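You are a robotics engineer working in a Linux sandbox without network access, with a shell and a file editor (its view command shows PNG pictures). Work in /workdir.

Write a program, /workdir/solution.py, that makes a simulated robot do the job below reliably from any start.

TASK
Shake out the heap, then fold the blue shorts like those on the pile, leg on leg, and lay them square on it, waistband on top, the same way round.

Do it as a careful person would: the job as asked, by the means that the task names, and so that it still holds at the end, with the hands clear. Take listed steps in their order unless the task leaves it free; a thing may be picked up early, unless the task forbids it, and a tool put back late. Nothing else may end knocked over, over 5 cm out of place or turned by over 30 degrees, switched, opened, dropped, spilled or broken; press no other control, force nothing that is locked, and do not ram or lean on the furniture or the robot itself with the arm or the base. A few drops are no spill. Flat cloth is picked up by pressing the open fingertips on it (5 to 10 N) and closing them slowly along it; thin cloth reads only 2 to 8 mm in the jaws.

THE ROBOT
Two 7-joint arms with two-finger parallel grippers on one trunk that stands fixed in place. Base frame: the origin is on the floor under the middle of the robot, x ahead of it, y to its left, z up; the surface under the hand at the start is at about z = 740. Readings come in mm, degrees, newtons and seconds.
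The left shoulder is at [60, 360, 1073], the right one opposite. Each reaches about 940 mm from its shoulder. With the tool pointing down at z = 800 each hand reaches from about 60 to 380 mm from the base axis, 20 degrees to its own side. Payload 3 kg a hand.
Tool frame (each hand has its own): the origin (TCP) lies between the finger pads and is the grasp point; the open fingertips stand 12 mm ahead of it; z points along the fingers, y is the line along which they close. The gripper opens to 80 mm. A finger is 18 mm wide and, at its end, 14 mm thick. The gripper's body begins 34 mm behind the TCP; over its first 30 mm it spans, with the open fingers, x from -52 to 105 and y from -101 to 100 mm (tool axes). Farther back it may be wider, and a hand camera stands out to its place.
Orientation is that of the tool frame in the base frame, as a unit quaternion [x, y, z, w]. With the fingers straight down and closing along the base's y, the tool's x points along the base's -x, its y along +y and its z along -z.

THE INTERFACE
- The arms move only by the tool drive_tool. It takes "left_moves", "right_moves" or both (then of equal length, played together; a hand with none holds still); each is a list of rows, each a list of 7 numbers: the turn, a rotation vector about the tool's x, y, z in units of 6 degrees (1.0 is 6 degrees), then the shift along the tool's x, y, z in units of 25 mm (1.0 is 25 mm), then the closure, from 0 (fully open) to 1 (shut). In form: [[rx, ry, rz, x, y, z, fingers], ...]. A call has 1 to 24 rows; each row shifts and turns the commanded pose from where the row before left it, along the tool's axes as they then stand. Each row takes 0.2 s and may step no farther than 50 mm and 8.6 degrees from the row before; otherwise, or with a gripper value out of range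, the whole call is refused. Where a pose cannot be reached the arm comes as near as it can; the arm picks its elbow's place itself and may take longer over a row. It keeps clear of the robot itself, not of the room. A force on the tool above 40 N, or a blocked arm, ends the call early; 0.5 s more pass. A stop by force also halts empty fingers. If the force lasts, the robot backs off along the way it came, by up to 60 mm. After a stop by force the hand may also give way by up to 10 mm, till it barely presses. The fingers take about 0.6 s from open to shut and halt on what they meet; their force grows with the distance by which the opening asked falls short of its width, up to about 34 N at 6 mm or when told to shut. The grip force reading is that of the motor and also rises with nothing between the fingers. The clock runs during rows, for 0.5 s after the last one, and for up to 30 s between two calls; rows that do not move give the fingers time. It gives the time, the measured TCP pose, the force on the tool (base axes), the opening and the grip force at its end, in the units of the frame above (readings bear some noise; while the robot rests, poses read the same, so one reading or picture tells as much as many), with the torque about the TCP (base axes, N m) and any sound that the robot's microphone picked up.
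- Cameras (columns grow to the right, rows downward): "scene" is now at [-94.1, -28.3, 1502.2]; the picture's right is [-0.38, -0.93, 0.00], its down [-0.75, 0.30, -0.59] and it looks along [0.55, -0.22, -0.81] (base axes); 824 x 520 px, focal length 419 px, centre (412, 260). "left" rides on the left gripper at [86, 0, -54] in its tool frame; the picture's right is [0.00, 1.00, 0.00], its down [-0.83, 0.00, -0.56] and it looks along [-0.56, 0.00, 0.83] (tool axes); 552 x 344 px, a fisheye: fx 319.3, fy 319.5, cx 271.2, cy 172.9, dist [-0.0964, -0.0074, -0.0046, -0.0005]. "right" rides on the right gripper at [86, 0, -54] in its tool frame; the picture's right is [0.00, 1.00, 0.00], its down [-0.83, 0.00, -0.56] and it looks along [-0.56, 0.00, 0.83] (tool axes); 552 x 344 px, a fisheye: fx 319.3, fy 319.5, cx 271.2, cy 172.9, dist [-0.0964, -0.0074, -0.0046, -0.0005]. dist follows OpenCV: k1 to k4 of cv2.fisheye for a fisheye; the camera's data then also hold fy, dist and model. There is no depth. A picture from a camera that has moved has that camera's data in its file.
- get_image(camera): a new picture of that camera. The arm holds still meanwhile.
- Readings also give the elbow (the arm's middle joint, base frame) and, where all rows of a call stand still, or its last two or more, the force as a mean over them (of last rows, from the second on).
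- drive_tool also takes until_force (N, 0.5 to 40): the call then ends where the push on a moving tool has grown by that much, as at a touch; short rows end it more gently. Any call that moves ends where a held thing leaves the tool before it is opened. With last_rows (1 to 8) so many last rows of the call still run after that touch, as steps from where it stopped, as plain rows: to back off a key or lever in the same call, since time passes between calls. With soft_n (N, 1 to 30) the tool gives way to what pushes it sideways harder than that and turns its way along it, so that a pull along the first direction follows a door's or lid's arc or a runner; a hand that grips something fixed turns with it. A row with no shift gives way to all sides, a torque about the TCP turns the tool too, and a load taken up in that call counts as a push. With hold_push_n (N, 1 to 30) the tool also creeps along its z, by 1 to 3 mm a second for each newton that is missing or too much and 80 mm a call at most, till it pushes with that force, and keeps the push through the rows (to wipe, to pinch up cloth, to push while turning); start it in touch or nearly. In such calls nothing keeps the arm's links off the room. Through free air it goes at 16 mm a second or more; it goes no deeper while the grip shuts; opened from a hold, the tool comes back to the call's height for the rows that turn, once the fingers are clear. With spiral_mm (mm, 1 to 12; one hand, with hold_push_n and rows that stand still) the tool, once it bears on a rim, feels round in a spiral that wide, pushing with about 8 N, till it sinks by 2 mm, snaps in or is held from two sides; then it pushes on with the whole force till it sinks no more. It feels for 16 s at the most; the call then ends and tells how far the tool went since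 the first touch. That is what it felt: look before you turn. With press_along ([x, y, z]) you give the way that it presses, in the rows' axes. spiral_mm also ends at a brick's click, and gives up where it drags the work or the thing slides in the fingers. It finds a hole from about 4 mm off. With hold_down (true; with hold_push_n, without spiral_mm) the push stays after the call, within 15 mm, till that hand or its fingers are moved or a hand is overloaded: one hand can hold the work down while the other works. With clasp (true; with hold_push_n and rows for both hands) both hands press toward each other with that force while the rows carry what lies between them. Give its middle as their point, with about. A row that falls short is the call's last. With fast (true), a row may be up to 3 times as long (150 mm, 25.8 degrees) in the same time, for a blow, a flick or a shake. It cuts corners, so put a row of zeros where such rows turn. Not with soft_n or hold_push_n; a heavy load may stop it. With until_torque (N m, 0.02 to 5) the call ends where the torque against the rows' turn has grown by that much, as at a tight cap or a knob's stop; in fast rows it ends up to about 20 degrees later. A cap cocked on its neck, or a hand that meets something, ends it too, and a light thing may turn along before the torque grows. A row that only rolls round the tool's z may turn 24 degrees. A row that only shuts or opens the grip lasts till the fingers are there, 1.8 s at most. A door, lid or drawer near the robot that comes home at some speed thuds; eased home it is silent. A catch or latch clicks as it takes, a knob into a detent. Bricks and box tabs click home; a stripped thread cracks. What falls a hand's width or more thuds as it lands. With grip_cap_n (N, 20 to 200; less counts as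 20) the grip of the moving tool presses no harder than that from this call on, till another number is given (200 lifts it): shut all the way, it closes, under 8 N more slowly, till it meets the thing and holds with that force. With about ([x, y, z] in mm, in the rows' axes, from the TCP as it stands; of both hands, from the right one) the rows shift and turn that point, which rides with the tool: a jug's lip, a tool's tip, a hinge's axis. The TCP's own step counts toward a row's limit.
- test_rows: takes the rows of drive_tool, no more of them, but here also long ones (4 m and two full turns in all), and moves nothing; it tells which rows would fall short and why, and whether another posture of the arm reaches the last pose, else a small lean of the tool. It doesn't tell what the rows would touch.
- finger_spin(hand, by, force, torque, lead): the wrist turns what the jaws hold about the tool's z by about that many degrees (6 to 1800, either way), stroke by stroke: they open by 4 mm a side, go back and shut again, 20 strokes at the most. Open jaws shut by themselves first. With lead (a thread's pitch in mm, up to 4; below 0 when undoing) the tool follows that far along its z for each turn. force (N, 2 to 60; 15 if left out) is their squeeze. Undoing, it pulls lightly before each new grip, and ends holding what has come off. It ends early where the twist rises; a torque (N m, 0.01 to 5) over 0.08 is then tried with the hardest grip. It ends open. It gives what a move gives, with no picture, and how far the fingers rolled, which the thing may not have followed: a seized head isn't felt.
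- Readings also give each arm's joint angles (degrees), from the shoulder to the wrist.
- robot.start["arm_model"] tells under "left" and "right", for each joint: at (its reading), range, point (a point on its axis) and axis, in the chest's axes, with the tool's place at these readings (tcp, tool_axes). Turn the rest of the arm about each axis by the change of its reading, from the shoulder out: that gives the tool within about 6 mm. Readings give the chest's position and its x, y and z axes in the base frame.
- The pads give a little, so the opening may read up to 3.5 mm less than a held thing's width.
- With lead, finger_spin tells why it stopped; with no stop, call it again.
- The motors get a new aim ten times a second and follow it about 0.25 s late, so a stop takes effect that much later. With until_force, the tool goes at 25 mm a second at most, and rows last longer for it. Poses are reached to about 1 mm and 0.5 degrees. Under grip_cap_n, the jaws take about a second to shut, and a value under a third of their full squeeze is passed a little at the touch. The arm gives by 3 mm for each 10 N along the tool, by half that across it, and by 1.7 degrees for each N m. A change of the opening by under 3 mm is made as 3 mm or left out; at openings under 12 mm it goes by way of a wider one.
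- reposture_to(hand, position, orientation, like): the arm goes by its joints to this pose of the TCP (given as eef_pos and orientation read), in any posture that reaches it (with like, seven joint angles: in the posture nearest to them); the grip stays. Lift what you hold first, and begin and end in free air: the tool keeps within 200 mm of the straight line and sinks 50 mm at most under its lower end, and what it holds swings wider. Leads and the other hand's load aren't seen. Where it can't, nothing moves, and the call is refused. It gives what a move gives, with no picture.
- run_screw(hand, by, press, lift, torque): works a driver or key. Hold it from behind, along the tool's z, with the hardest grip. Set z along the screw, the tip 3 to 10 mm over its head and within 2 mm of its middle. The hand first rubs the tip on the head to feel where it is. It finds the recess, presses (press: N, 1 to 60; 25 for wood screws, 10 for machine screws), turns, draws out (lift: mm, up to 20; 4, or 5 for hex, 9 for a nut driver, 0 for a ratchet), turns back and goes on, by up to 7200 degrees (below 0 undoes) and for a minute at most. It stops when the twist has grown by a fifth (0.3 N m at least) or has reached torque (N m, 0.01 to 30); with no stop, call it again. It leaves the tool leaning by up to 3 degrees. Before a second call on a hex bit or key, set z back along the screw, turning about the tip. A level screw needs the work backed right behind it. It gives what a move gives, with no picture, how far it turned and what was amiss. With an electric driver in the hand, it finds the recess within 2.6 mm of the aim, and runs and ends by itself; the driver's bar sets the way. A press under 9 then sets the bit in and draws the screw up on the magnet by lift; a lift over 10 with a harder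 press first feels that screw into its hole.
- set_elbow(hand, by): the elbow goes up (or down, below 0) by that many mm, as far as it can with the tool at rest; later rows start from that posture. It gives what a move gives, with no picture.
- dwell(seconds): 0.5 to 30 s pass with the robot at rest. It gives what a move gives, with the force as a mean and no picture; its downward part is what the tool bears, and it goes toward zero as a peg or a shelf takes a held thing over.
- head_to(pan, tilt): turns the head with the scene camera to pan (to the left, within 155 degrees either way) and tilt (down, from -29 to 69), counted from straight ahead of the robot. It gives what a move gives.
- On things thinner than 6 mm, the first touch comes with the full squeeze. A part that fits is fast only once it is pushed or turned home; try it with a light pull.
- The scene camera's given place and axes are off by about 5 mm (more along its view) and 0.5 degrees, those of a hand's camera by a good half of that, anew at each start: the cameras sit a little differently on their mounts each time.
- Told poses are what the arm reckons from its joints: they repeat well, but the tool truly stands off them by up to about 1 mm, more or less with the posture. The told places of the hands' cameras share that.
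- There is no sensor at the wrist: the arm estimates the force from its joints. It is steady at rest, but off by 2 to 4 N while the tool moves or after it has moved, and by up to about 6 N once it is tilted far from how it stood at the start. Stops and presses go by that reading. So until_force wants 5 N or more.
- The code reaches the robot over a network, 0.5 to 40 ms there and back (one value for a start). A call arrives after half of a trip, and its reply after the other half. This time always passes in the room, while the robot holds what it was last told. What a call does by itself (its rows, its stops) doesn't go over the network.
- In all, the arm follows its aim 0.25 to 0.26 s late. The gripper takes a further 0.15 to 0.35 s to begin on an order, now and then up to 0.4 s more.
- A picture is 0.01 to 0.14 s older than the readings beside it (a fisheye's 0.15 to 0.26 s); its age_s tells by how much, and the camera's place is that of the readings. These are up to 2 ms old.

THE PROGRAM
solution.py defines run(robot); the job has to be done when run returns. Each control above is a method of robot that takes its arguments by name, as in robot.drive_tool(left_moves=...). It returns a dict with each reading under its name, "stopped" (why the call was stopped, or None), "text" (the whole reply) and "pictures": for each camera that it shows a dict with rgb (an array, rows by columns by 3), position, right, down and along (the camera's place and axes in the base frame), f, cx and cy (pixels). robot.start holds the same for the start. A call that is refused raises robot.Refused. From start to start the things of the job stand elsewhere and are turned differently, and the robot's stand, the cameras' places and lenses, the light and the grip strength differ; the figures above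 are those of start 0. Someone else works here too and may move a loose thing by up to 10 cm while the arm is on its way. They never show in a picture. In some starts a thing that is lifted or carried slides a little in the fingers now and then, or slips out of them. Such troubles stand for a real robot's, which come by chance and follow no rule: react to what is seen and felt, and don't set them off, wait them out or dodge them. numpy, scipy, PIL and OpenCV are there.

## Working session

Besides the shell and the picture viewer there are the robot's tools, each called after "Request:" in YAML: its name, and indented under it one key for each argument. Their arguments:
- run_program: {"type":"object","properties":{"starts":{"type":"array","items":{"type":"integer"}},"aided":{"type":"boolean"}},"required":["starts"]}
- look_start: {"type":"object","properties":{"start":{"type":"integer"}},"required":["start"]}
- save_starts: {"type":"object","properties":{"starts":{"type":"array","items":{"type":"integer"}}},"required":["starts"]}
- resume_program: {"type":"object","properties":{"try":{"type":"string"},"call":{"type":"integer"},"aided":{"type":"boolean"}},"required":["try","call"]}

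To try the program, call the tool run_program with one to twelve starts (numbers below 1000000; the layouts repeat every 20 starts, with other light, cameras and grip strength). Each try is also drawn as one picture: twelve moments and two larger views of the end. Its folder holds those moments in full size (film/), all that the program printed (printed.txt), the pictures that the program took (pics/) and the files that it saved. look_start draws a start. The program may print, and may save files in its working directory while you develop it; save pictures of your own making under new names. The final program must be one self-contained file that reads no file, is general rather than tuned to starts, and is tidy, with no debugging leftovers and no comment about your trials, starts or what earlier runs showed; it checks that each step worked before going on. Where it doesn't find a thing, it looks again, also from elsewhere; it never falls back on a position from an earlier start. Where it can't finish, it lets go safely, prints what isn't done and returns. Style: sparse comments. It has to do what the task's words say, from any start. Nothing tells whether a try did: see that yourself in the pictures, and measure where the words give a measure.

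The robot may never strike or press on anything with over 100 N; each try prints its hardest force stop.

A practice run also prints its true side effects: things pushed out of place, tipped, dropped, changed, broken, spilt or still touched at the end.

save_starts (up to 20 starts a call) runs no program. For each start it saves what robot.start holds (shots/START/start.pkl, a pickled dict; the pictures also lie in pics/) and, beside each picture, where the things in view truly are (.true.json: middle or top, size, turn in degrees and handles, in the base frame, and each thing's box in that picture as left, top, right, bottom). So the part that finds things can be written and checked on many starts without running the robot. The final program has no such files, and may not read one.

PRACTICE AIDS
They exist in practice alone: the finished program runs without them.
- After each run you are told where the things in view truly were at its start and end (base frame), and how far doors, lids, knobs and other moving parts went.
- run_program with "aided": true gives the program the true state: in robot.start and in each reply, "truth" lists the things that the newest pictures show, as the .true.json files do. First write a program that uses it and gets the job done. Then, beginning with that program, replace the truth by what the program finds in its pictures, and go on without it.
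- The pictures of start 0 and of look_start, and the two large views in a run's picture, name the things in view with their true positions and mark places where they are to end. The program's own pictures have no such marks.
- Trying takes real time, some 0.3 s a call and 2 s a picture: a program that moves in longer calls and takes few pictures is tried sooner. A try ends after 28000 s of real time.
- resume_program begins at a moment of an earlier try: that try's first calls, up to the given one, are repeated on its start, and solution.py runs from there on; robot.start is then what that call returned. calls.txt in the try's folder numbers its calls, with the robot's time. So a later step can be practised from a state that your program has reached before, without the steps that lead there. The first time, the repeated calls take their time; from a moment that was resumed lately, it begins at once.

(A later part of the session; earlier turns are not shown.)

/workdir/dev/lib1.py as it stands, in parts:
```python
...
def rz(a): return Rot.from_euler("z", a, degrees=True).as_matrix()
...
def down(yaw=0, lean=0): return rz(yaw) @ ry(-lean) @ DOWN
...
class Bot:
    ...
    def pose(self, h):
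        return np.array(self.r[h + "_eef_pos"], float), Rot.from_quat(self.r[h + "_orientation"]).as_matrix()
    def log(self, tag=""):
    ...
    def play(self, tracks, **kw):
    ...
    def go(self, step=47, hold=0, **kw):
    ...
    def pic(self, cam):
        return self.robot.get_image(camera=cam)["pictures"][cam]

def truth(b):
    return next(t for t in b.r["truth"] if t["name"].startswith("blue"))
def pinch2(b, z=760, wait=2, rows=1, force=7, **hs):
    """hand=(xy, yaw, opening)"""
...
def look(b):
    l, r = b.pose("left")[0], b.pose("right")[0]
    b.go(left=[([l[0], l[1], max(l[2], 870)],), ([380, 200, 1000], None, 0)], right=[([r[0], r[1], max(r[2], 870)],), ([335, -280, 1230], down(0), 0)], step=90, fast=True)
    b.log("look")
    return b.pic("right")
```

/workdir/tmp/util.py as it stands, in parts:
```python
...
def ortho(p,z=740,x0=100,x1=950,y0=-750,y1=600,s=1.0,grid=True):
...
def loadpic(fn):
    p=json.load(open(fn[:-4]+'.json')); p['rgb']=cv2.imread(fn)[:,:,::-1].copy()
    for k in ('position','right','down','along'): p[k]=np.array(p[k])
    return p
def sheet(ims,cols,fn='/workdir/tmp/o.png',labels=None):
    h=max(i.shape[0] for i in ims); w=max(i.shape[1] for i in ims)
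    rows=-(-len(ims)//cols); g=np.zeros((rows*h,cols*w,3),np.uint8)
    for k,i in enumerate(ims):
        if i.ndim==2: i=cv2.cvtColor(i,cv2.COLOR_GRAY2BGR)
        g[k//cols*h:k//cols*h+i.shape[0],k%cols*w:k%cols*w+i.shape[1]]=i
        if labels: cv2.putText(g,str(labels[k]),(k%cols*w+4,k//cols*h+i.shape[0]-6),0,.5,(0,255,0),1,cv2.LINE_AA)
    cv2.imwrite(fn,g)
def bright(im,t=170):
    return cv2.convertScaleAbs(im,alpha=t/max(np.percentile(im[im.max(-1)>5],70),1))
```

```bash
cd /workdir; for f in e4 e5 e6 e7 e8; do echo "--- $f"; cat dev/$f.py; done; cat tmp/util.py tmp/last.py; cat runs/011_start1/log.txt
```

```text
--- e4
def run(robot):
    b = Bot(robot)
    b.log("resume")
    b.go(step=49, left=([370, -40, 1200], down(-90)), right=([370, -580, 1200], down(90)), hold=3)
    b.go(step=40, left=[([370, -40, 1110],), ([500, -40, 960],), ([730, -40, 790], tilt("left", [730, -40], 10, -90))], right=[([370, -580, 1110],), ([500, -580, 960],), ([730, -580, 790],)])
    b.log("laid")
    b.go(left=(None, None, 0), right=(None, None, 0))
    b.go(step=49, left=[([700, -20, 900],), ([350, 150, 1000], down(-90))], right=[([730, -580, 900],), ([330, -310, 1150], down(0))])
    b.pic("right")
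    b.log("clear")
    c = np.array(truth(b)["own_corners"])[:, :2]
    A, B = sorted(c[2:], key=lambda p: -p[1])
    e = unit(A - B); n = np.array([e[1], -e[0]])
    yaw = np.degrees(np.arctan2(n[1], n[0]))
    pinch2(b, left=(A - 25 * e + 22 * n, down(yaw - 90), 70), right=(B + 25 * e + 24 * n, down(yaw + 90), 40))
    b.pic("left"); b.pic("right")
    w = np.linalg.norm(A - B) - 50
    b.go(step=49, left=[([450, -300 + w / 2, 950], down(-90)), ([550, -300 + w / 2, 1290],)], right=[([450, -300 - w / 2, 950], down(90)), ([550, -300 - w / 2, 1290],)])
    b.log("up")
    b.pic("scene"); b.pic("left"); b.pic("right")
    b.go(step=5, left=([550, -300 + 185, 1290],), right=([550, -300 - 185, 1290],), until_force=5)
    b.log("stretch")
    b.pic("scene")
--- e5
def run(robot):
    b = Bot(robot)
    b.log("resume")
    w = width(b)
    pair(b, [(700, -280, 1240, 0), (700, -280, 1170, 0), (600, -280, 1000, 0), (330, -270, 775, 0)], w, step=45)
    b.log("laid")
    b.go(left=(None, None, 0), right=(None, None, 0))
    b.go(step=49, left=[([330, -120, 900],), ([350, 100, 1000], down(-90))], right=[([330, -420, 900],), ([350, -300, 1200], down(0))])
    b.pic("right")
    b.log("clear")
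    c = np.array(truth(b)["own_corners"])[:, :2]
    A, B = sorted(c[2:], key=lambda p: -p[1])
    e = unit(A - B); n = np.array([e[1], -e[0]])
    yaw = np.degrees(np.arctan2(n[1], n[0]))
    pinch2(b, left=(A - 20 * e + 15 * n, down(yaw - 90), 60), right=(B + 20 * e + 15 * n, down(yaw + 90), 60))
    b.pic("left"); b.pic("right")
    w = 328
    pair(b, [(450, -250, 950, 0), (520, -200, 1290, 0)], w, step=49)
    b.log("up")
    b.pic("scene")
    pair(b, [(580, -200, 1350, 0), (460, -200, 1280, 0), (580, -200, 1350, 0), (460, -200, 1280, 0), (520, -200, 1290, 0)], w, step=140, fast=True, hold=3)
    b.log("shaken")
    b.pic("scene")
    pair(b, [(780, -290, 1250, 0), (780, -290, 1190, 0), (660, -290, 1020, 0), (330, -280, 790, 0), (310, -280, 765, 0)], w, step=45)
    b.log("laid")
    b.go(left=(None, None, .5), right=(None, None, .5))
    b.go(step=49, left=[([300, -116, 900],), ([350, 100, 1000], down(-90))], right=[([300, -444, 900],), ([330, -290, 1200], down(0))])
    b.pic("right")
    b.log("clear")
--- e6
def run(robot):
    b = Bot(robot)
    pair(b, [(620, -300, 1200, 0), (620, -300, 1130, 0), (500, -300, 980, 0), (280, -300, 775, 0)], 500)
    release(b)
    look(b)
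    c = np.array(truth(b)["own_corners"])[:, :2]
    A, B = sorted(c[2:], key=lambda p: -p[1])
    e = unit(A - B); n = np.array([-e[1], e[0]])
    yaw = heading(-n)
    pinch2(b, left=(A - 20 * e + 15 * n, yaw - 90, 60), right=(B + 20 * e + 15 * n, yaw + 90, 60))
    w = 335
    pair(b, [(560, -300, 950, 0), (520, -200, 1270, 0)], w)
    b.log("up")
    b.go(step=5, left=([520, -200 + 190, 1270],), right=([520, -200 - 190, 1270],), until_force=5)
    b.log("stretch")
    w = width(b) - 4
    b.pic("scene")
    pair(b, [(570, -200, 1320, 0), (470, -200, 1260, 0), (570, -200, 1320, 0), (470, -200, 1260, 0), (520, -200, 1270, 0)], w, step=140, fast=True, hold=3)
    b.log("shaken")
    b.pic("scene")
    pair(b, [(770, -290, 1230, -10), (770, -290, 1190, -10), (660, -270, 1020, -10), (350, -215, 790, -10), (320, -210, 765, -10)], w)
    b.log("laid")
    release(b)
    look(b)
--- e7
def run(robot):
    b = Bot(robot)
    b.log("resume")
    b.r = robot.set_elbow(hand="right", by=100)
    b.log("elbow")
    w = width(b)
    pair(b, [(290, -300, 1240, 0), (290, -300, 1190, 0), (400, -300, 1020, 0), (700, -300, 790, 0), (730, -300, 768, 0)], w)
    b.log("laid")
    release(b)
    look(b)
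    c = np.array(truth(b)["own_corners"])[:, :2]
    A, B = sorted(c[:2], key=lambda p: -p[1])
    pinch2(b, left=(A + [20, -12], 0, 60), right=(B + [20, 12], 0, 60))
    l, r = b.pose("left")[0], b.pose("right")[0]
    b.go(step=20, left=[(l + [0, 0, 15],), ([l[0], -300 + 280, 770],)], right=[(r + [0, 0, 15],), ([r[0], -300 - 280, 770],)])
    b.log("spread")
    release(b)
    look(b)
    b.go(left=([450, 100, 900], down(0, -20)))
    b.pic("left")
    b.go(left=([470, 30, 860], down(90, -10)))
    b.pic("left")
--- e8
def run(robot):
    b = Bot(robot)
    c = np.array(truth(b)["own_corners"])[:, :2]
    H, H2 = sorted(c[:2], key=lambda p: -p[1]); L, R = sorted(c[2:], key=lambda p: -p[1])
    b.go(left=([340, 0, 900], down(0)), right=([720, -140, 900], down(0)))
    b.r = robot.set_elbow(hand="right", by=200)
    b.r = robot.set_elbow(hand="left", by=200)
    pinch2(b, left=(H + [22, -12], 0, 60), right=(L + [-22, -8], 0, 60))
    l, r = b.pose("left")[0], b.pose("right")[0]
    y0 = -290
    rl, rr = l[1] - y0 + 5, r[1] - y0 + 10
    def way(c, th, k=1):
        s, co = np.sin(np.radians(th)), np.cos(np.radians(th))
        return ([l[0], c + rl * co, 760 + k * rl * s],), ([r[0], c + rr * co, 760 + k * rr * s],)
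    W = [way(-260, 25), way(-90, 35)]
    b.go(step=30, left=[w[0] for w in W], right=[w[1] for w in W])
    b.log("dragged")
    b.pic("scene")
    c = np.array(truth(b)["own_corners"])[:, :2]
    H2 = min(c[:2], key=lambda p: p[1]); R = min(c[2:], key=lambda p: p[1])
    W = [way(-90, 65, .9), way(-90, 100, .75), way(-90, 135, .6), (([*(H2 + [22, 18]), 775],), ([*(R + [-22, 14]), 770],))]
    b.go(step=35, left=[w[0] for w in W], right=[w[1] for w in W])
    b.log("folded")
    release(b)
    look(b)
import pickle, cv2, numpy as np, json
def project(p, P):
    d=np.asarray(P,float)-np.asarray(p['position'])
    x,y,z=d@np.asarray(p['right']),d@np.asarray(p['down']),d@np.asarray(p['along'])
    if p.get('model')=='fisheye':
        r=np.hypot(x,y)+1e-9; t=np.arctan2(r,z); k=p['dist']
        td=t*(1+k[0]*t**2+k[1]*t**4+k[2]*t**6+k[3]*t**8)
        td=np.where(t>1.3,10,td)
        return np.stack([p['cx']+p['f']*td*x/r,p['cy']+p['fy']*td*y/r],-1)
    return np.stack([p['cx']+p['f']*x/z,p['cy']+p['f']*y/z],-1)
def ortho(p,z=740,x0=100,x1=950,y0=-750,y1=600,s=1.0,grid=True):
    xs=np.arange(x1,x0,-s); ys=np.arange(y1,y0,-s)
    X,Y=np.meshgrid(xs,ys,indexing='ij')
    uv=project(p,np.stack([X,Y,np.full_like(X,z)],-1)).astype(np.float32)
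    im=cv2.remap(np.ascontiguousarray(p['rgb'][:,:,::-1]),uv[...,0],uv[...,1],cv2.INTER_CUBIC)
    if grid:
        for x in range(int(np.ceil(x0/100))*100,int(x1),100):
            r=int((x1-x)/s); cv2.line(im,(0,r),(12,r),(0,255,255),1); cv2.putText(im,str(x),(14,r+4),0,.4,(0,255,255),1)
            for y in range(int(np.ceil(y0/100))*100,int(y1),100):
                c=int((y1-y)/s); cv2.drawMarker(im,(c,r),(0,255,255),cv2.MARKER_CROSS,5,1)
        for y in range(int(np.ceil(y0/100))*100,int(y1),100):
            c=int((y1-y)/s); cv2.putText(im,str(y),(c-12,12),0,.4,(0,255,255),1)
    return im
def start(i): return pickle.load(open(f'/workdir/shots/{i}/start.pkl','rb'))
def loadpic(fn):
    p=json.load(open(fn[:-4]+'.json')); p['rgb']=cv2.imread(fn)[:,:,::-1].copy()
    for k in ('position','right','down','along'): p[k]=np.array(p[k])
    return p
def sheet(ims,cols,fn='/workdir/tmp/o.png',labels=None):
    h=max(i.shape[0] for i in ims); w=max(i.shape[1] for i in ims)
    rows=-(-len(ims)//cols); g=np.zeros((rows*h,cols*w,3),np.uint8)
    for k,i in enumerate(ims):
        if i.ndim==2: i=cv2.cvtColor(i,cv2.COLOR_GRAY2BGR)
        g[k//cols*h:k//cols*h+i.shape[0],k%cols*w:k%cols*w+i.shape[1]]=i
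        if labels: cv2.putText(g,str(labels[k]),(k%cols*w+4,k//cols*h+i.shape[0]-6),0,.5,(0,255,0),1,cv2.LINE_AA)
    cv2.imwrite(fn,g)
def bright(im,t=170):
    return cv2.convertScaleAbs(im,alpha=t/max(np.percentile(im[im.max(-1)>5],70),1))
import sys,glob
from util import *
d=sorted(glob.glob(f'/workdir/runs/{sys.argv[1]}*'))[0]
fs=[f for f in sorted(glob.glob(d+'/pics/*.png')) if '/000_' not in f]
if len(sys.argv)>2: fs=eval('fs['+sys.argv[2]+']')
ims=[]
for f in fs:
    im=cv2.imread(f); p=loadpic(f)
    if 'scene' in f: im=cv2.resize(im[0:450,130:700],(570,450),interpolation=cv2.INTER_AREA)
    elif p['position'][2]>1000 and p['along'][2]<-.7: im=ortho(p,745,250,880,-680,118,1.4)
    ims.append(bright(im,185))
sheet(ims,min(3,len(ims)) if len(ims)!=4 else 2,labels=[f.split('/')[-1] for f in fs])
960
   test: {'text': 'every row is in reach', 'truth': [{'name': 'blue work shorts', 'centre': [513.0, -79.0, 776.0], 'corners': [[324.0, 157.0, 948.0], [289.0, -381.0, 754.0], [729.0, -262.0, 756.0], [739.0, 46.0, 840.0]], 'top_z': 953.0, 'own_corners': [[324.0, 154.0, 934.0], [288.0, -374.0, 742.0], [729.0, -262.0, 756.0], [739.0, 45.0, 849.0]], 'lies_open': 0.78, 'neck': [733.0, -76.0, 742.0]}, {'name': 'folded work shorts', 
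930
   test: {'text': 'every row is in reach', 'truth': [{'name': 'blue work shorts', 'centre': [513.0, -79.0, 776.0], 'corners': [[324.0, 157.0, 948.0], [289.0, -381.0, 754.0], [729.0, -262.0, 756.0], [739.0, 46.0, 840.0]], 'top_z': 953.0, 'own_corners': [[324.0, 154.0, 934.0], [288.0, -374.0, 742.0], [729.0, -262.0, 756.0], [739.0, 45.0, 849.0]], 'lies_open': 0.78, 'neck': [733.0, -76.0, 742.0]}, {'name': 'folded work shorts', 
900
   test: {'text': 'every row is in reach', 'truth': [{'name': 'blue work shorts', 'centre': [513.0, -79.0, 776.0], 'corners': [[324.0, 157.0, 948.0], [289.0, -381.0, 754.0], [729.0, -262.0, 756.0], [739.0, 46.0, 840.0]], 'top_z': 953.0, 'own_corners': [[324.0, 154.0, 934.0], [288.0, -374.0, 742.0], [729.0, -262.0, 756.0], [739.0, 45.0, 849.0]], 'lies_open': 0.78, 'neck': [733.0, -76.0, 742.0]}, {'name': 'folded work shorts', 
870
   test: {'text': 'every row is in reach', 'truth': [{'name': 'blue work shorts', 'centre': [513.0, -79.0, 776.0], 'corners': [[324.0, 157.0, 948.0], [289.0, -381.0, 754.0], [729.0, -262.0, 756.0], [739.0, 46.0, 840.0]], 'top_z': 953.0, 'own_corners': [[324.0, 154.0, 934.0], [288.0, -374.0, 742.0], [729.0, -262.0, 756.0], [739.0, 45.0, 849.0]], 'lies_open': 0.78, 'neck': [733.0, -76.0, 742.0]}, {'name': 'folded work shorts', 
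840
   test: {'text': 'every row is in reach', 'truth': [{'name': 'blue work shorts', 'centre': [513.0, -79.0, 776.0], 'corners': [[324.0, 157.0, 948.0], [289.0, -381.0, 754.0], [729.0, -262.0, 756.0], [739.0, 46.0, 840.0]], 'top_z': 953.0, 'own_corners': [[324.0, 154.0, 934.0], [288.0, -374.0, 742.0], [729.0, -262.0, 756.0], [739.0, 45.0, 849.0]], 'lies_open': 0.78, 'neck': [733.0, -76.0, 742.0]}, {'name': 'folded work shorts', 
[folded] t=125.9 L[310 -356 772] F[0 2 -1] w4.5 e[227 86 1131] R[707 -247 769] F[0 2 1] w4.5 e[330 -283 1240]  | [290 -354 781] [285 -384 742] [736 -269 745] [728 -244 768] 0.45 top 803
[look] t=133.4 L[382 200 1000] F[-1 2 1] w79.8 e[-47 308 1377] R[335 -279 1230] F[-1 -0 1] w80.0 e[-109 -429 1344]  | [276 -322 749] [286 -388 742] [735 -268 746] [725 -266 773] 0.46 top 782
```

View /workdir/start0/pics/000_scene.png

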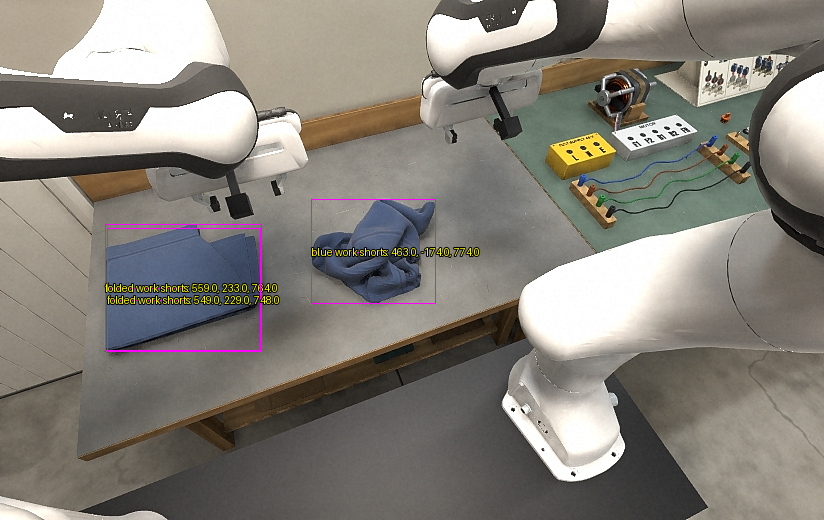

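View /workdir/tmp/o.png

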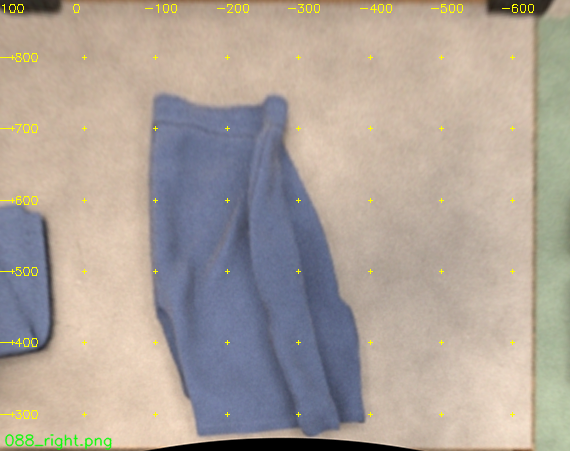

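```bash
cd /workdir; ls runs/010_start1/pics runs/011_start1/film runs/011_start1/pics | head -80; tail -25 runs/011_start1/calls.txt | cut -c1-150; cat runs/010_start1/log.txt | cut -c1-260
```

```text
runs/010_start1/pics:
066_right.json
066_right.png
075_scene.json
075_scene.png
080_right.json
080_right.png

runs/011_start1/film:
00_107s.png
01_107s.png
02_113s.png
03_113s.png
04_122s.png
05_122s.png
06_122s.png
07_122s.png
08_128s.png
09_128s.png
10_133s.png
11_133s.png

runs/011_start1/pics:
077_scene.json
077_scene.png
088_right.json
088_right.png
40 92.0 s drive_tool
41 92.0 s get_image
42 95.7 s drive_tool
43 101.6 s drive_tool
44 102.7 s drive_tool
45 104.2 s drive_tool
46 106.8 s drive_tool
47 106.9 s get_image
48 110.4 s drive_tool
49 112.4 s set_elbow
50 113.3 s set_elbow
51 115.2 s drive_tool
52 118.0 s drive_tool
53 121.5 s drive_tool
54 121.5 s get_image
55 121.6 s test_rows
56 121.7 s test_rows
57 121.7 s test_rows
58 121.7 s test_rows
59 121.8 s test_rows
60 125.9 s drive_tool
61 128.2 s drive_tool
62 130.9 s drive_tool
63 133.4 s drive_tool
64 133.5 s get_image
   note t=110.4 {'left': 40, 'right': 90} ['left hand out of reach, approached as far as the arm can: row 9 (row 9: the arm would meet the other arm; short by 9.0 mm and 0.0 degrees)']
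[pinch] t=118.0 L[343 -4 756] F[-2 0 8] w7.5 e[255 250 1310] R[718 -138 756] F[0 -1 7] w4.5 e[334 -240 1205]  | [321 4 763] [290 -593 742] [725 -479 756] [739 -135 757] 0.87 top 782
[dragged] t=121.5 L[343 150 925] F[0 1 -0] w4.2 e[-5 312 1389] R[718 42 849] F[-1 0 0] w4.5 e[317 -187 1176]  | [324 154 934] [288 -374 742] [729 -262 756] [739 45 849] 0.78 top 953
   note t=124.8 {'left': 315, 'right': 171} ['left hand out of reach, approached as far as the arm can: row 10 (row 10: the arm would meet the other arm; short by 23.0 mm and 0.0 degrees)']
[folded] t=124.8 L[343 -117 978] F[0 2 -0] w4.2 e[170 282 1370] R[718 -117 879] F[0 -1 -0] w4.5 e[300 -249 1264]  | [323 -115 988] [288 -374 742] [729 -262 755] [739 -114 879] 0.5 top 1008
[look] t=129.4 L[380 201 1000] F[-1 2 0] w79.5 e[-47 314 1378] R[336 -280 1230] F[-1 -0 -0] w80.0 e[-97 -459 1341]  | [299 -37 766] [288 -374 742] [729 -262 756] [752 -101 772] 0.55 top 789
```

```bash
cd /workdir/tmp; python3 -c "
from util import *
a=cv2.imread('../runs/010_start1/pics/075_scene.png'); b=cv2.imread('../runs/011_start1/film/08_128s.png'); c=cv2.imread('../runs/011_start1/film/10_133s.png')
p=loadpic('../runs/010_start1/pics/066_right.png')
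print(b.shape)
sheet([a,cv2.resize(b,(824,int(824*b.shape[0]/b.shape[1]))),bright(ortho(p,745,250,880,-680,118,1.25))],2)
"
```

```text
(400, 640, 3)
```

View /workdir/tmp/o.png

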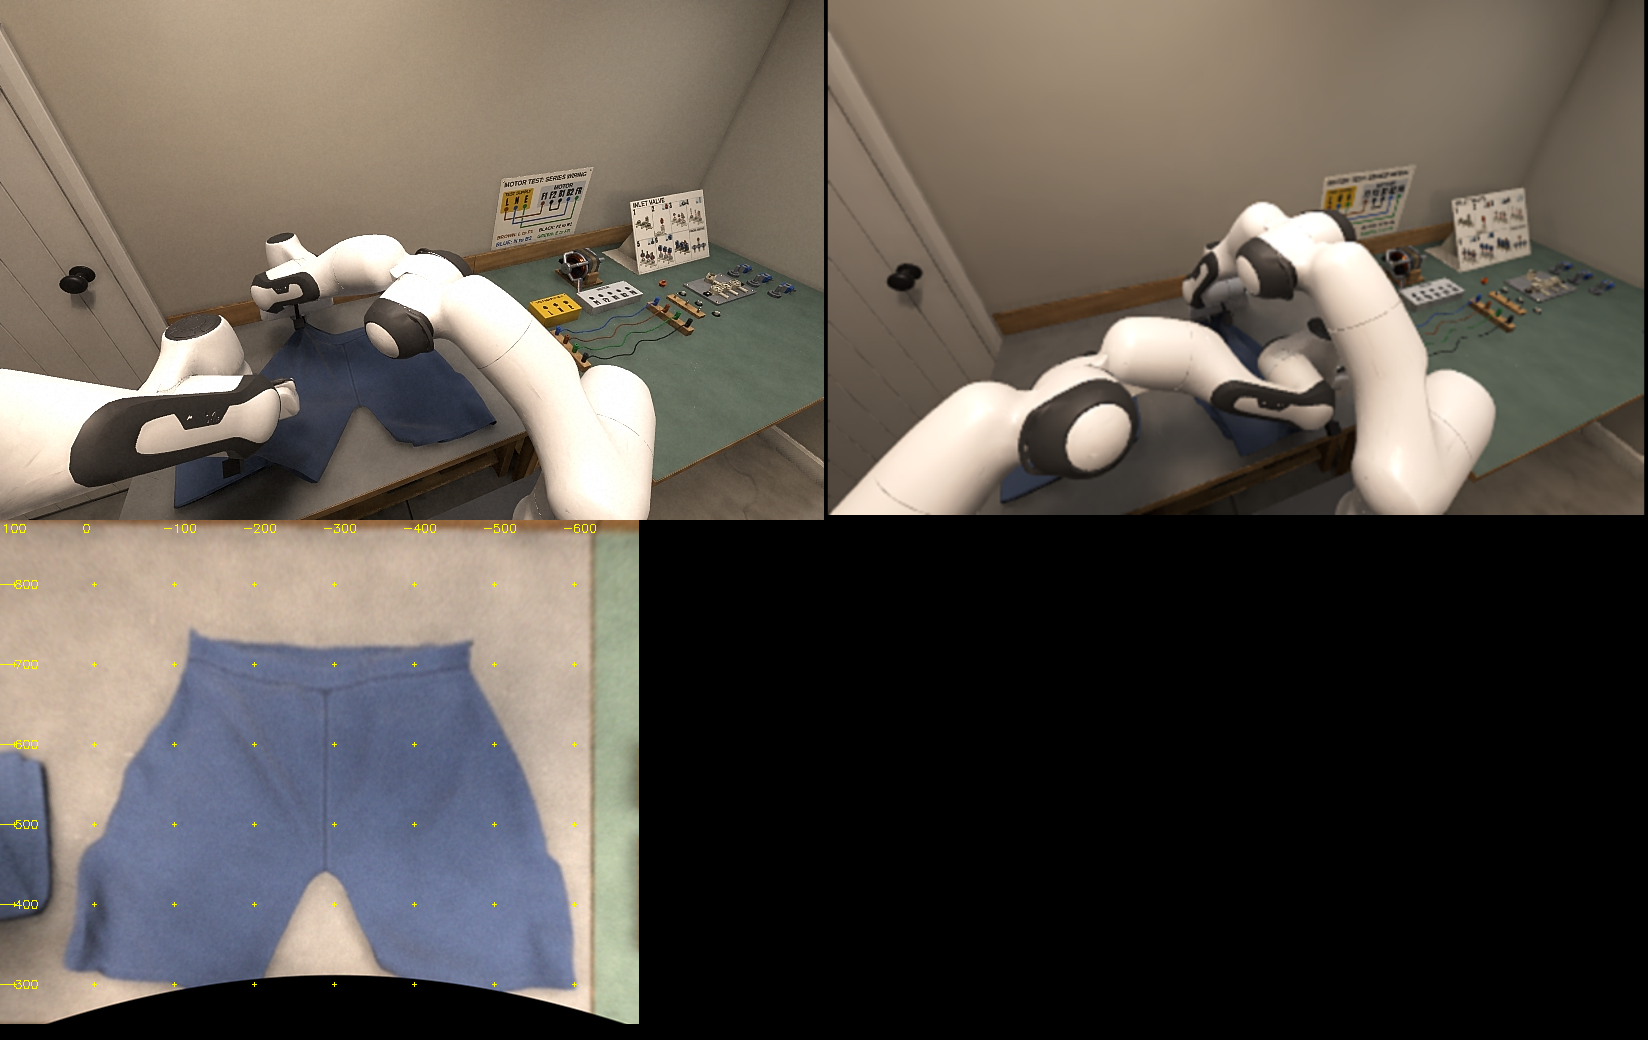

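```bash
cd /workdir; cat > dev/e10.py <<'EOF'
def run(robot):
    b = Bot(robot)
    c = np.array(truth(b)["own_corners"])[:, :2]
    H, H2 = sorted(c[:2], key=lambda p: -p[1]); L, R = sorted(c[2:], key=lambda p: -p[1])
    b.go(right=([720, -140, 950], down(0)), step=90, fast=True)
    b.go(left=([340, 0, 900], down(0)), step=90, fast=True)
    b.r = robot.set_elbow(hand="right", by=200)
    b.r = robot.set_elbow(hand="left", by=200)
    pinch2(b, left=(H + [25, 4], 0, 44), right=(L + [-22, 2], 0, 44))
    b.pic("left"); b.pic("right")
    l, r = b.pose("left")[0], b.pose("right")[0]
    b.go(step=35, left=[([l[0], 10, 870],), ([l[0], 165, 900],)], right=[([r[0], -110, 825],), ([r[0], 50, 840],)])
    b.log("dragged")
    b.pic("left"); b.pic("right")
    c = np.array(truth(b)["own_corners"])[:, :2]
    H2 = min(c[:2], key=lambda p: p[1]); R = min(c[2:], key=lambda p: p[1])
    l, r = b.pose("left")[0], b.pose("right")[0]
    le, re = np.array([*(H2 + [22, 15]), 768]), np.array([*(R + [-22, 18]), 766])
    z = 870
    Lw = [(np.r_[(l + u * (le - l))[:2], zz], down(0)) for u, zz in ((.25, z + 30), (.5, z), (.8, min(z, 850)), (1, le[2]))]
    Rw = [(np.r_[(r + u * (re - r))[:2], zz], down(0)) for u, zz in ((.25, 880), (.5, 875), (.8, 825), (1, re[2]))]
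    b.go(left=Lw, right=Rw, step=35)
    b.log("folded")
    b.pic("left"); b.pic("right")
    b.go(left=(None, None, .8), right=(None, None, .8))
    b.go(step=12, left=[(le + [0, -20, -4],), (le + [0, -60, -4],)], right=[(re + [0, -20, -2],), (re + [0, -70, -2],)])
    b.log("swept")
    b.pic("left"); b.pic("right")
    b.go(left=[(le + [0, -50, 60],), ([330, 0, 850],)], right=[(re + [0, -70, 80],), ([650, -350, 950],)])
    look(b)
EOF
cat dev/lib1.py dev/e10.py > solution.py
```

```text
(no output)
```

Request:
resume_program:
  try: "009_start1"
  call: 47
  aided: true

```text
start 1: the program ran to its end; ended at 133 s after 21 calls; force stops 0; side effects: none; picture: runs/012_start1/film.png
truly, at the start (base frame, mm): blue work shorts middle [444.0, -144.0, 773.0], its own corners (two of the hem, then the upper outer ends) [[398.0, -134.0, 741.0], [407.0, -263.0, 741.0], [512.0, -262.0, 745.0], [537.0, -114.0, 742.0]], the middle of its top edge [464.0, -220.0, 741.0], 18% lying open; folded work shorts middle [498.0, 197.0, 764.0], turned -79.0 degrees; folded work shorts middle [491.0, 199.0, 748.0], turned -81.0 degrees
truly, at the end (base frame, mm): blue work shorts middle [509.0, -262.0, 748.0], its own corners (two of the hem, then the upper outer ends) [[287.0, -430.0, 753.0], [295.0, -444.0, 741.0], [743.0, -307.0, 745.0], [732.0, -319.0, 759.0]], the middle of its top edge [738.0, -133.0, 755.0], 48% lying open; folded work shorts middle [498.0, 197.0, 764.0], turned -79.0 degrees; folded work shorts middle [491.0, 199.0, 748.0], turned -81.0 degrees
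```

```bash
cd /workdir/tmp; cut -c1-250 ../runs/012_start1/log.txt; python3 last.py 012 -9:
```

```text
   note t=110.2 {'left': 60} ['left hand out of reach, approached as far as the arm can: row 2 (row 2: the arm would meet the other arm; short by 60.0 mm and 0.0 degrees)']
[pinch] t=117.7 L[346 14 756] F[-3 1 10] w2.5 e[214 218 1324] R[717 -127 756] F[-1 0 6] w3.0 e[322 -209 1196]  | [325 18 765] [292 -599 742] [727 -480 755] [739 -124 751] 0.88 top 776
[dragged] t=120.1 L[345 165 898] F[0 1 -0] w2.5 e[50 350 1399] R[718 49 838] F[-1 -0 0] w3.0 e[310 -169 1161]  | [325 169 907] [293 -403 742] [734 -291 756] [740 52 832] 0.84 top 918
[folded] t=124.5 L[315 -389 768] F[-0 2 0] w2.5 e[186 60 1099] R[711 -272 765] F[1 0 1] w3.0 e[328 -263 1232]  | [295 -383 776] [293 -426 741] [740 -298 747] [733 -269 760] 0.49 top 787
[swept] t=127.7 L[315 -448 766] F[0 3 2] w15.5 e[180 56 1078] R[712 -343 765] F[-0 -0 0] w16.0 e[336 -293 1234]  | [290 -437 748] [295 -445 741] [743 -307 745] [732 -321 751] 0.48 top 770
[look] t=133.1 L[380 200 999] F[-1 3 1] w79.5 e[72 630 1256] R[335 -279 1230] F[-0 -1 1] w80.0 e[-91 -476 1339]  | [287 -430 753] [295 -444 741] [743 -307 745] [732 -319 759] 0.48 top 770
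```

View /workdir/tmp/o.png

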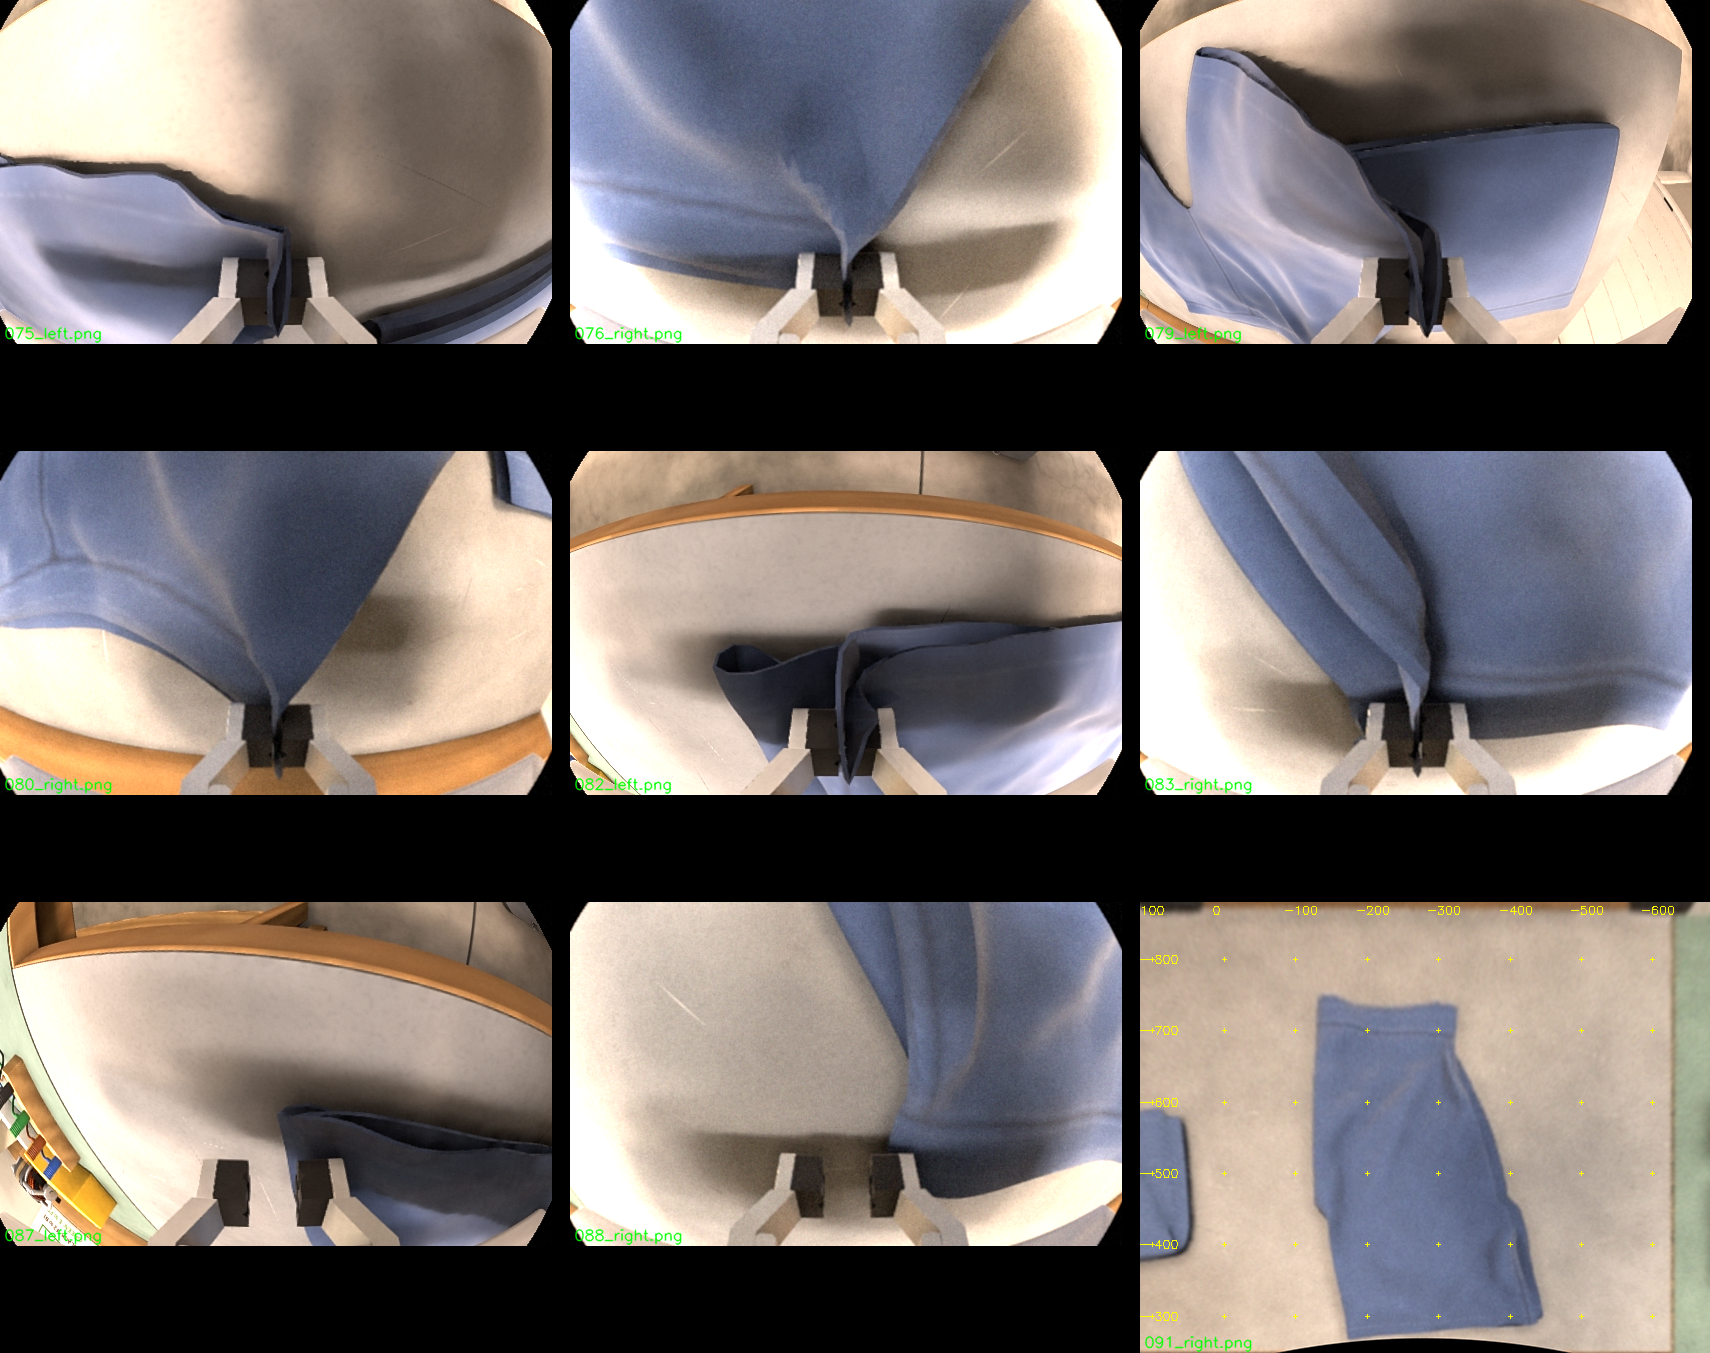

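```bash
cd /workdir; tail -3 runs/012_start1/calls.txt; cat >> dev/lib1.py <<'EOF'
def rx(a): return Rot.from_euler("x", a, degrees=True).as_matrix()
def pile_frame(b):
    t = max((t for t in b.r["truth"] if t["name"].startswith("folded")), key=lambda t: t["centre"][2])
    a = t["yaw"] + 90 if "yaw" in t else None
    return t
def press(b, z=762, force=7, **hs):
    """hand=(xy, R, opening)"""
    b.go(**{h: [([*xy, z + 60], R, 1 - w / 80), ([*xy, z + 12],), ([*xy, z],)] for h, (xy, R, w) in hs.items()})
    tr = {}
    for h, (xy, R, w) in hs.items():
        p, R = b.pose(h); c = 1 - w / 80
        tr[h] = [(p, R, c)] * 2 + [(p, R, 1)]
    b.play(tr, hold_push_n=force)
    b.log("press")
EOF
python3 -c "
import json;print(json.load(open('shots/1/pics/000_scene.true.json')))" | cut -c1-1500; ls shots/1 shots/1/pics
cd tmp; python3 -c "
from util import *
p=loadpic('../runs/012_start1/pics/091_right.png')
cv2.imwrite('o.png',bright(ortho(p,745,250,800,-500,420,.7)))"
```

```text
66 130.7 s drive_tool
67 133.1 s drive_tool
68 133.2 s get_image
{'time_s': 0.0, 'things': [{'name': 'blue work shorts', 'centre': [444.0, -144.0, 773.0], 'corners': [[351.0, -70.0, 774.0], [406.0, -293.0, 742.0], [525.0, -268.0, 743.0], [499.0, -39.0, 741.0]], 'top_z': 855.0, 'own_corners': [[398.0, -134.0, 741.0], [407.0, -263.0, 741.0], [512.0, -262.0, 745.0], [537.0, -114.0, 742.0]], 'lies_open': 0.18, 'neck': [464.0, -220.0, 741.0], 'box': [371, 235, 466, 298]}, {'name': 'folded work shorts', 'centre': [498.0, 197.0, 764.0], 'size': [317.0, 278.0, 16.0], 'yaw': -79.0, 'tilt': 0, 'foot_top_z': [756.0, 772.0], 'box': [224, 237, 347, 335]}, {'name': 'folded work shorts', 'centre': [491.0, 199.0, 748.0], 'size': [317.0, 278.0, 16.0], 'yaw': -81.0, 'tilt': 0, 'foot_top_z': [737.0, 758.0], 'box':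 [232, 240, 345, 336]}]}
shots/1:
pics
start.pkl

shots/1/pics:
000_left.json
000_left.png
000_left.true.json
000_right.json
000_right.png
000_right.true.json
000_scene.json
000_scene.png
000_scene.true.json
```

View /workdir/tmp/o.png

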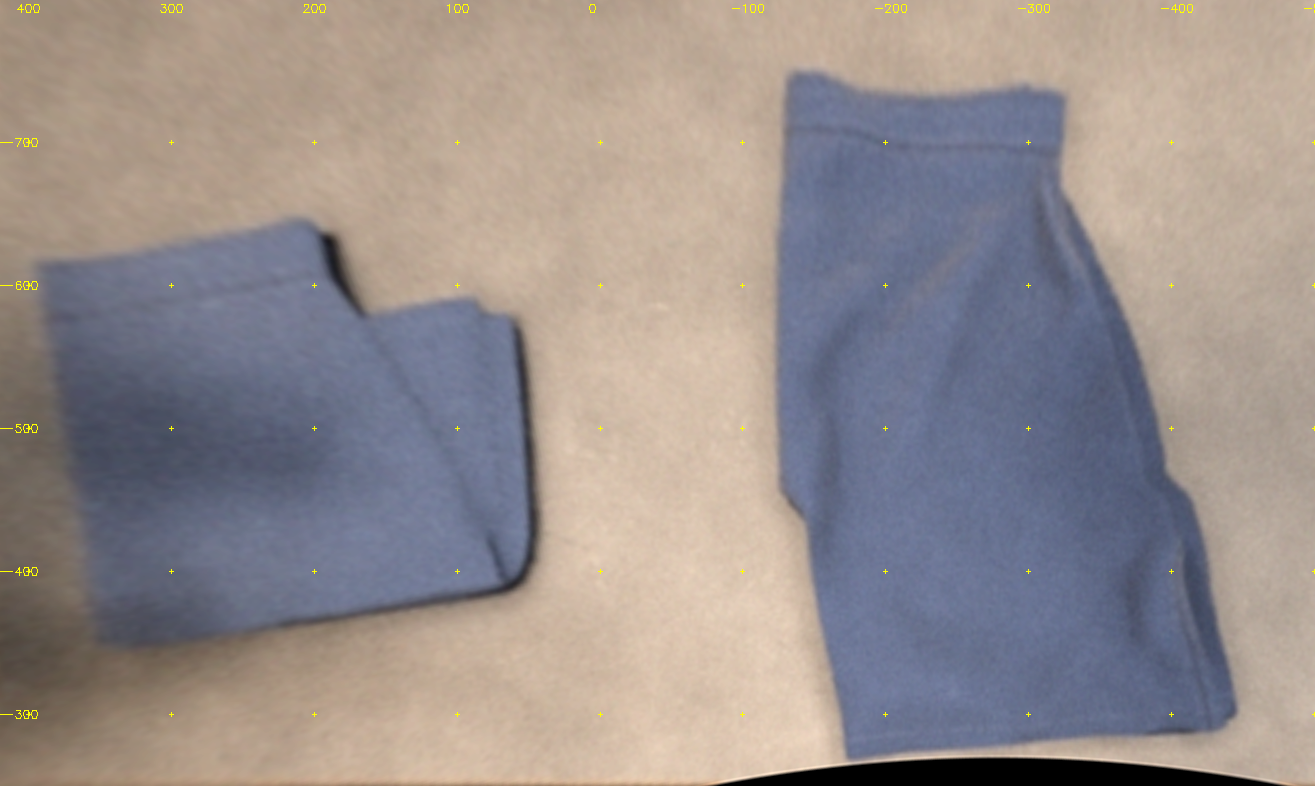

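```bash
cd /workdir; cat > dev/e11.py <<'EOF'
def run(robot):
    b = Bot(robot)
    b.go(right=([470, -380, 900], down(0)), step=90, fast=True)
    b.go(left=([470, -100, 900], down(0)), step=90, fast=True)
    press(b, left=([472, -140], rx(-4) @ down(0), 44), right=([468, -378], rx(4) @ down(0), 58))
    b.pic("left"); b.pic("right")
    l, r = b.pose("left")[0], b.pose("right")[0]
    w = np.linalg.norm(l - r)
    t = pile_frame(b)
    a = t["yaw"] + 90 - 2
    u, v = rz(a)[:, 0], rz(a)[:, 1]
    corner = np.array([*t["centre"][:2], 772]) - 135 * u + 158 * v
    def way(s, z):
        c = corner + s * u + [0, 0, z]
        return (c - 15 * v, rz(a) @ rx(-8) @ down(0)), (c - (15 + w) * v, rz(a) @ rx(8) @ down(0))
    b.go(step=35, left=[(l + [0, 0, 120],), (l + [60, 0, 330],)], right=[(r + [0, 0, 120],), (r + [60, 0, 330],)])
    b.log("lifted")
    b.pic("left"); b.pic("right"); b.pic("scene")
    W = [way(340, 330), way(340, 270), way(60, 60), way(12, 32)]
    b.go(step=35, left=[x[0] for x in W], right=[x[1] for x in W])
    b.log("laid")
    b.pic("left"); b.pic("right")
    b.go(left=(None, None, .8), right=(None, None, .8))
    l, r = b.pose("left")[0], b.pose("right")[0]
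    b.go(step=12, left=(l + 45 * v,), right=(r - 55 * v,))
    b.log("swept")
    b.go(left=(l + 45 * v + [0, 0, 100],), right=(r - 55 * v + [0, 0, 100],))
    b.go(left=([500, 560, 1000], down(0), 0), right=([350, 150, 1150], down(0), 0), step=90, fast=True)
    b.pic("right")
    b.log("end")
EOF
cat dev/lib1.py dev/e11.py > solution.py
```

```text
(no output)
```

Request:
resume_program:
  try: "012_start1"
  call: 68
  aided: true

```text
start 1: the program ran to its end; ended at 162 s after 19 calls; force stops 0; side effects: none; picture: runs/013_start1/film.png
truly, at the start (base frame, mm): blue work shorts middle [444.0, -144.0, 773.0], its own corners (two of the hem, then the upper outer ends) [[398.0, -134.0, 741.0], [407.0, -263.0, 741.0], [512.0, -262.0, 745.0], [537.0, -114.0, 742.0]], the middle of its top edge [464.0, -220.0, 741.0], 18% lying open; folded work shorts middle [498.0, 197.0, 764.0], turned -79.0 degrees; folded work shorts middle [491.0, 199.0, 748.0], turned -81.0 degrees
truly, at the end (base frame, mm): blue work shorts middle [463.0, 220.0, 783.0], its own corners (two of the hem, then the upper outer ends) [[505.0, 70.0, 773.0], [515.0, 42.0, 778.0], [649.0, 206.0, 775.0], [641.0, 216.0, 799.0]], the middle of its top edge [607.0, 386.0, 784.0], 33% lying open; folded work shorts middle [498.0, 197.0, 764.0], turned -79.0 degrees; folded work shorts middle [491.0, 199.0, 748.0], turned -81.0 degrees
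```

```bash
cd /workdir/tmp; cut -c1-250 ../runs/013_start1/log.txt; python3 -c "
from util import *
import glob
fs=sorted(glob.glob('../runs/013_start1/pics/*.png'))[-8:]
ims=[]
for f in fs:
    im=cv2.imread(f)
    if 'scene' in f: im=im[100:444,100:652]
    ims.append(bright(im,170))
ims.append(bright(ortho(loadpic(fs[-1]),780,300,700,-80,520,1.1)))
sheet(ims,3,labels=[f.split('/')[-1] for f in fs]+['o'])"
```

```text
[press] t=140.5 L[473 -142 758] F[-0 -5 7] w3.5 e[353 265 1181] R[470 -373 758] F[1 9 9] w8.5 e[253 -306 1331]  | [288 -426 754] [300 -445 741] [743 -307 746] [730 -315 762] 0.46 top 777
[lifted] t=143.3 L[533 -145 1082] F[0 -6 -2] w3.5 e[299 291 1284] R[530 -371 1084] F[1 8 -2] w6.5 e[64 -413 1395]  | [491 -406 922] [519 -420 919] [589 -299 816] [643 -277 838] 0.18 top 1094
[laid] t=150.8 L[355 319 804] F[2 -11 0] w3.5 e[145 549 1326] R[392 91 805] F[-1 10 1] w6.5 e[164 -167 1315]  | [505 70 773] [515 42 780] [649 206 775] [639 216 800] 0.33 top 818
[swept] t=159.2 L[346 366 804] F[0 2 1] w15.5 e[115 554 1330] R[401 32 804] F[1 0 -0] w16.2 e[170 -191 1330]  | [505 70 773] [515 42 778] [649 206 775] [641 216 799] 0.33 top 806
[end] t=161.8 L[500 560 1000] F[-0 2 1] w80.0 e[35 588 1306] R[350 152 1150] F[0 1 -0] w80.0 e[110 -264 1381]  | [505 70 773] [515 42 778] [649 206 775] [641 216 799] 0.33 top 806
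```

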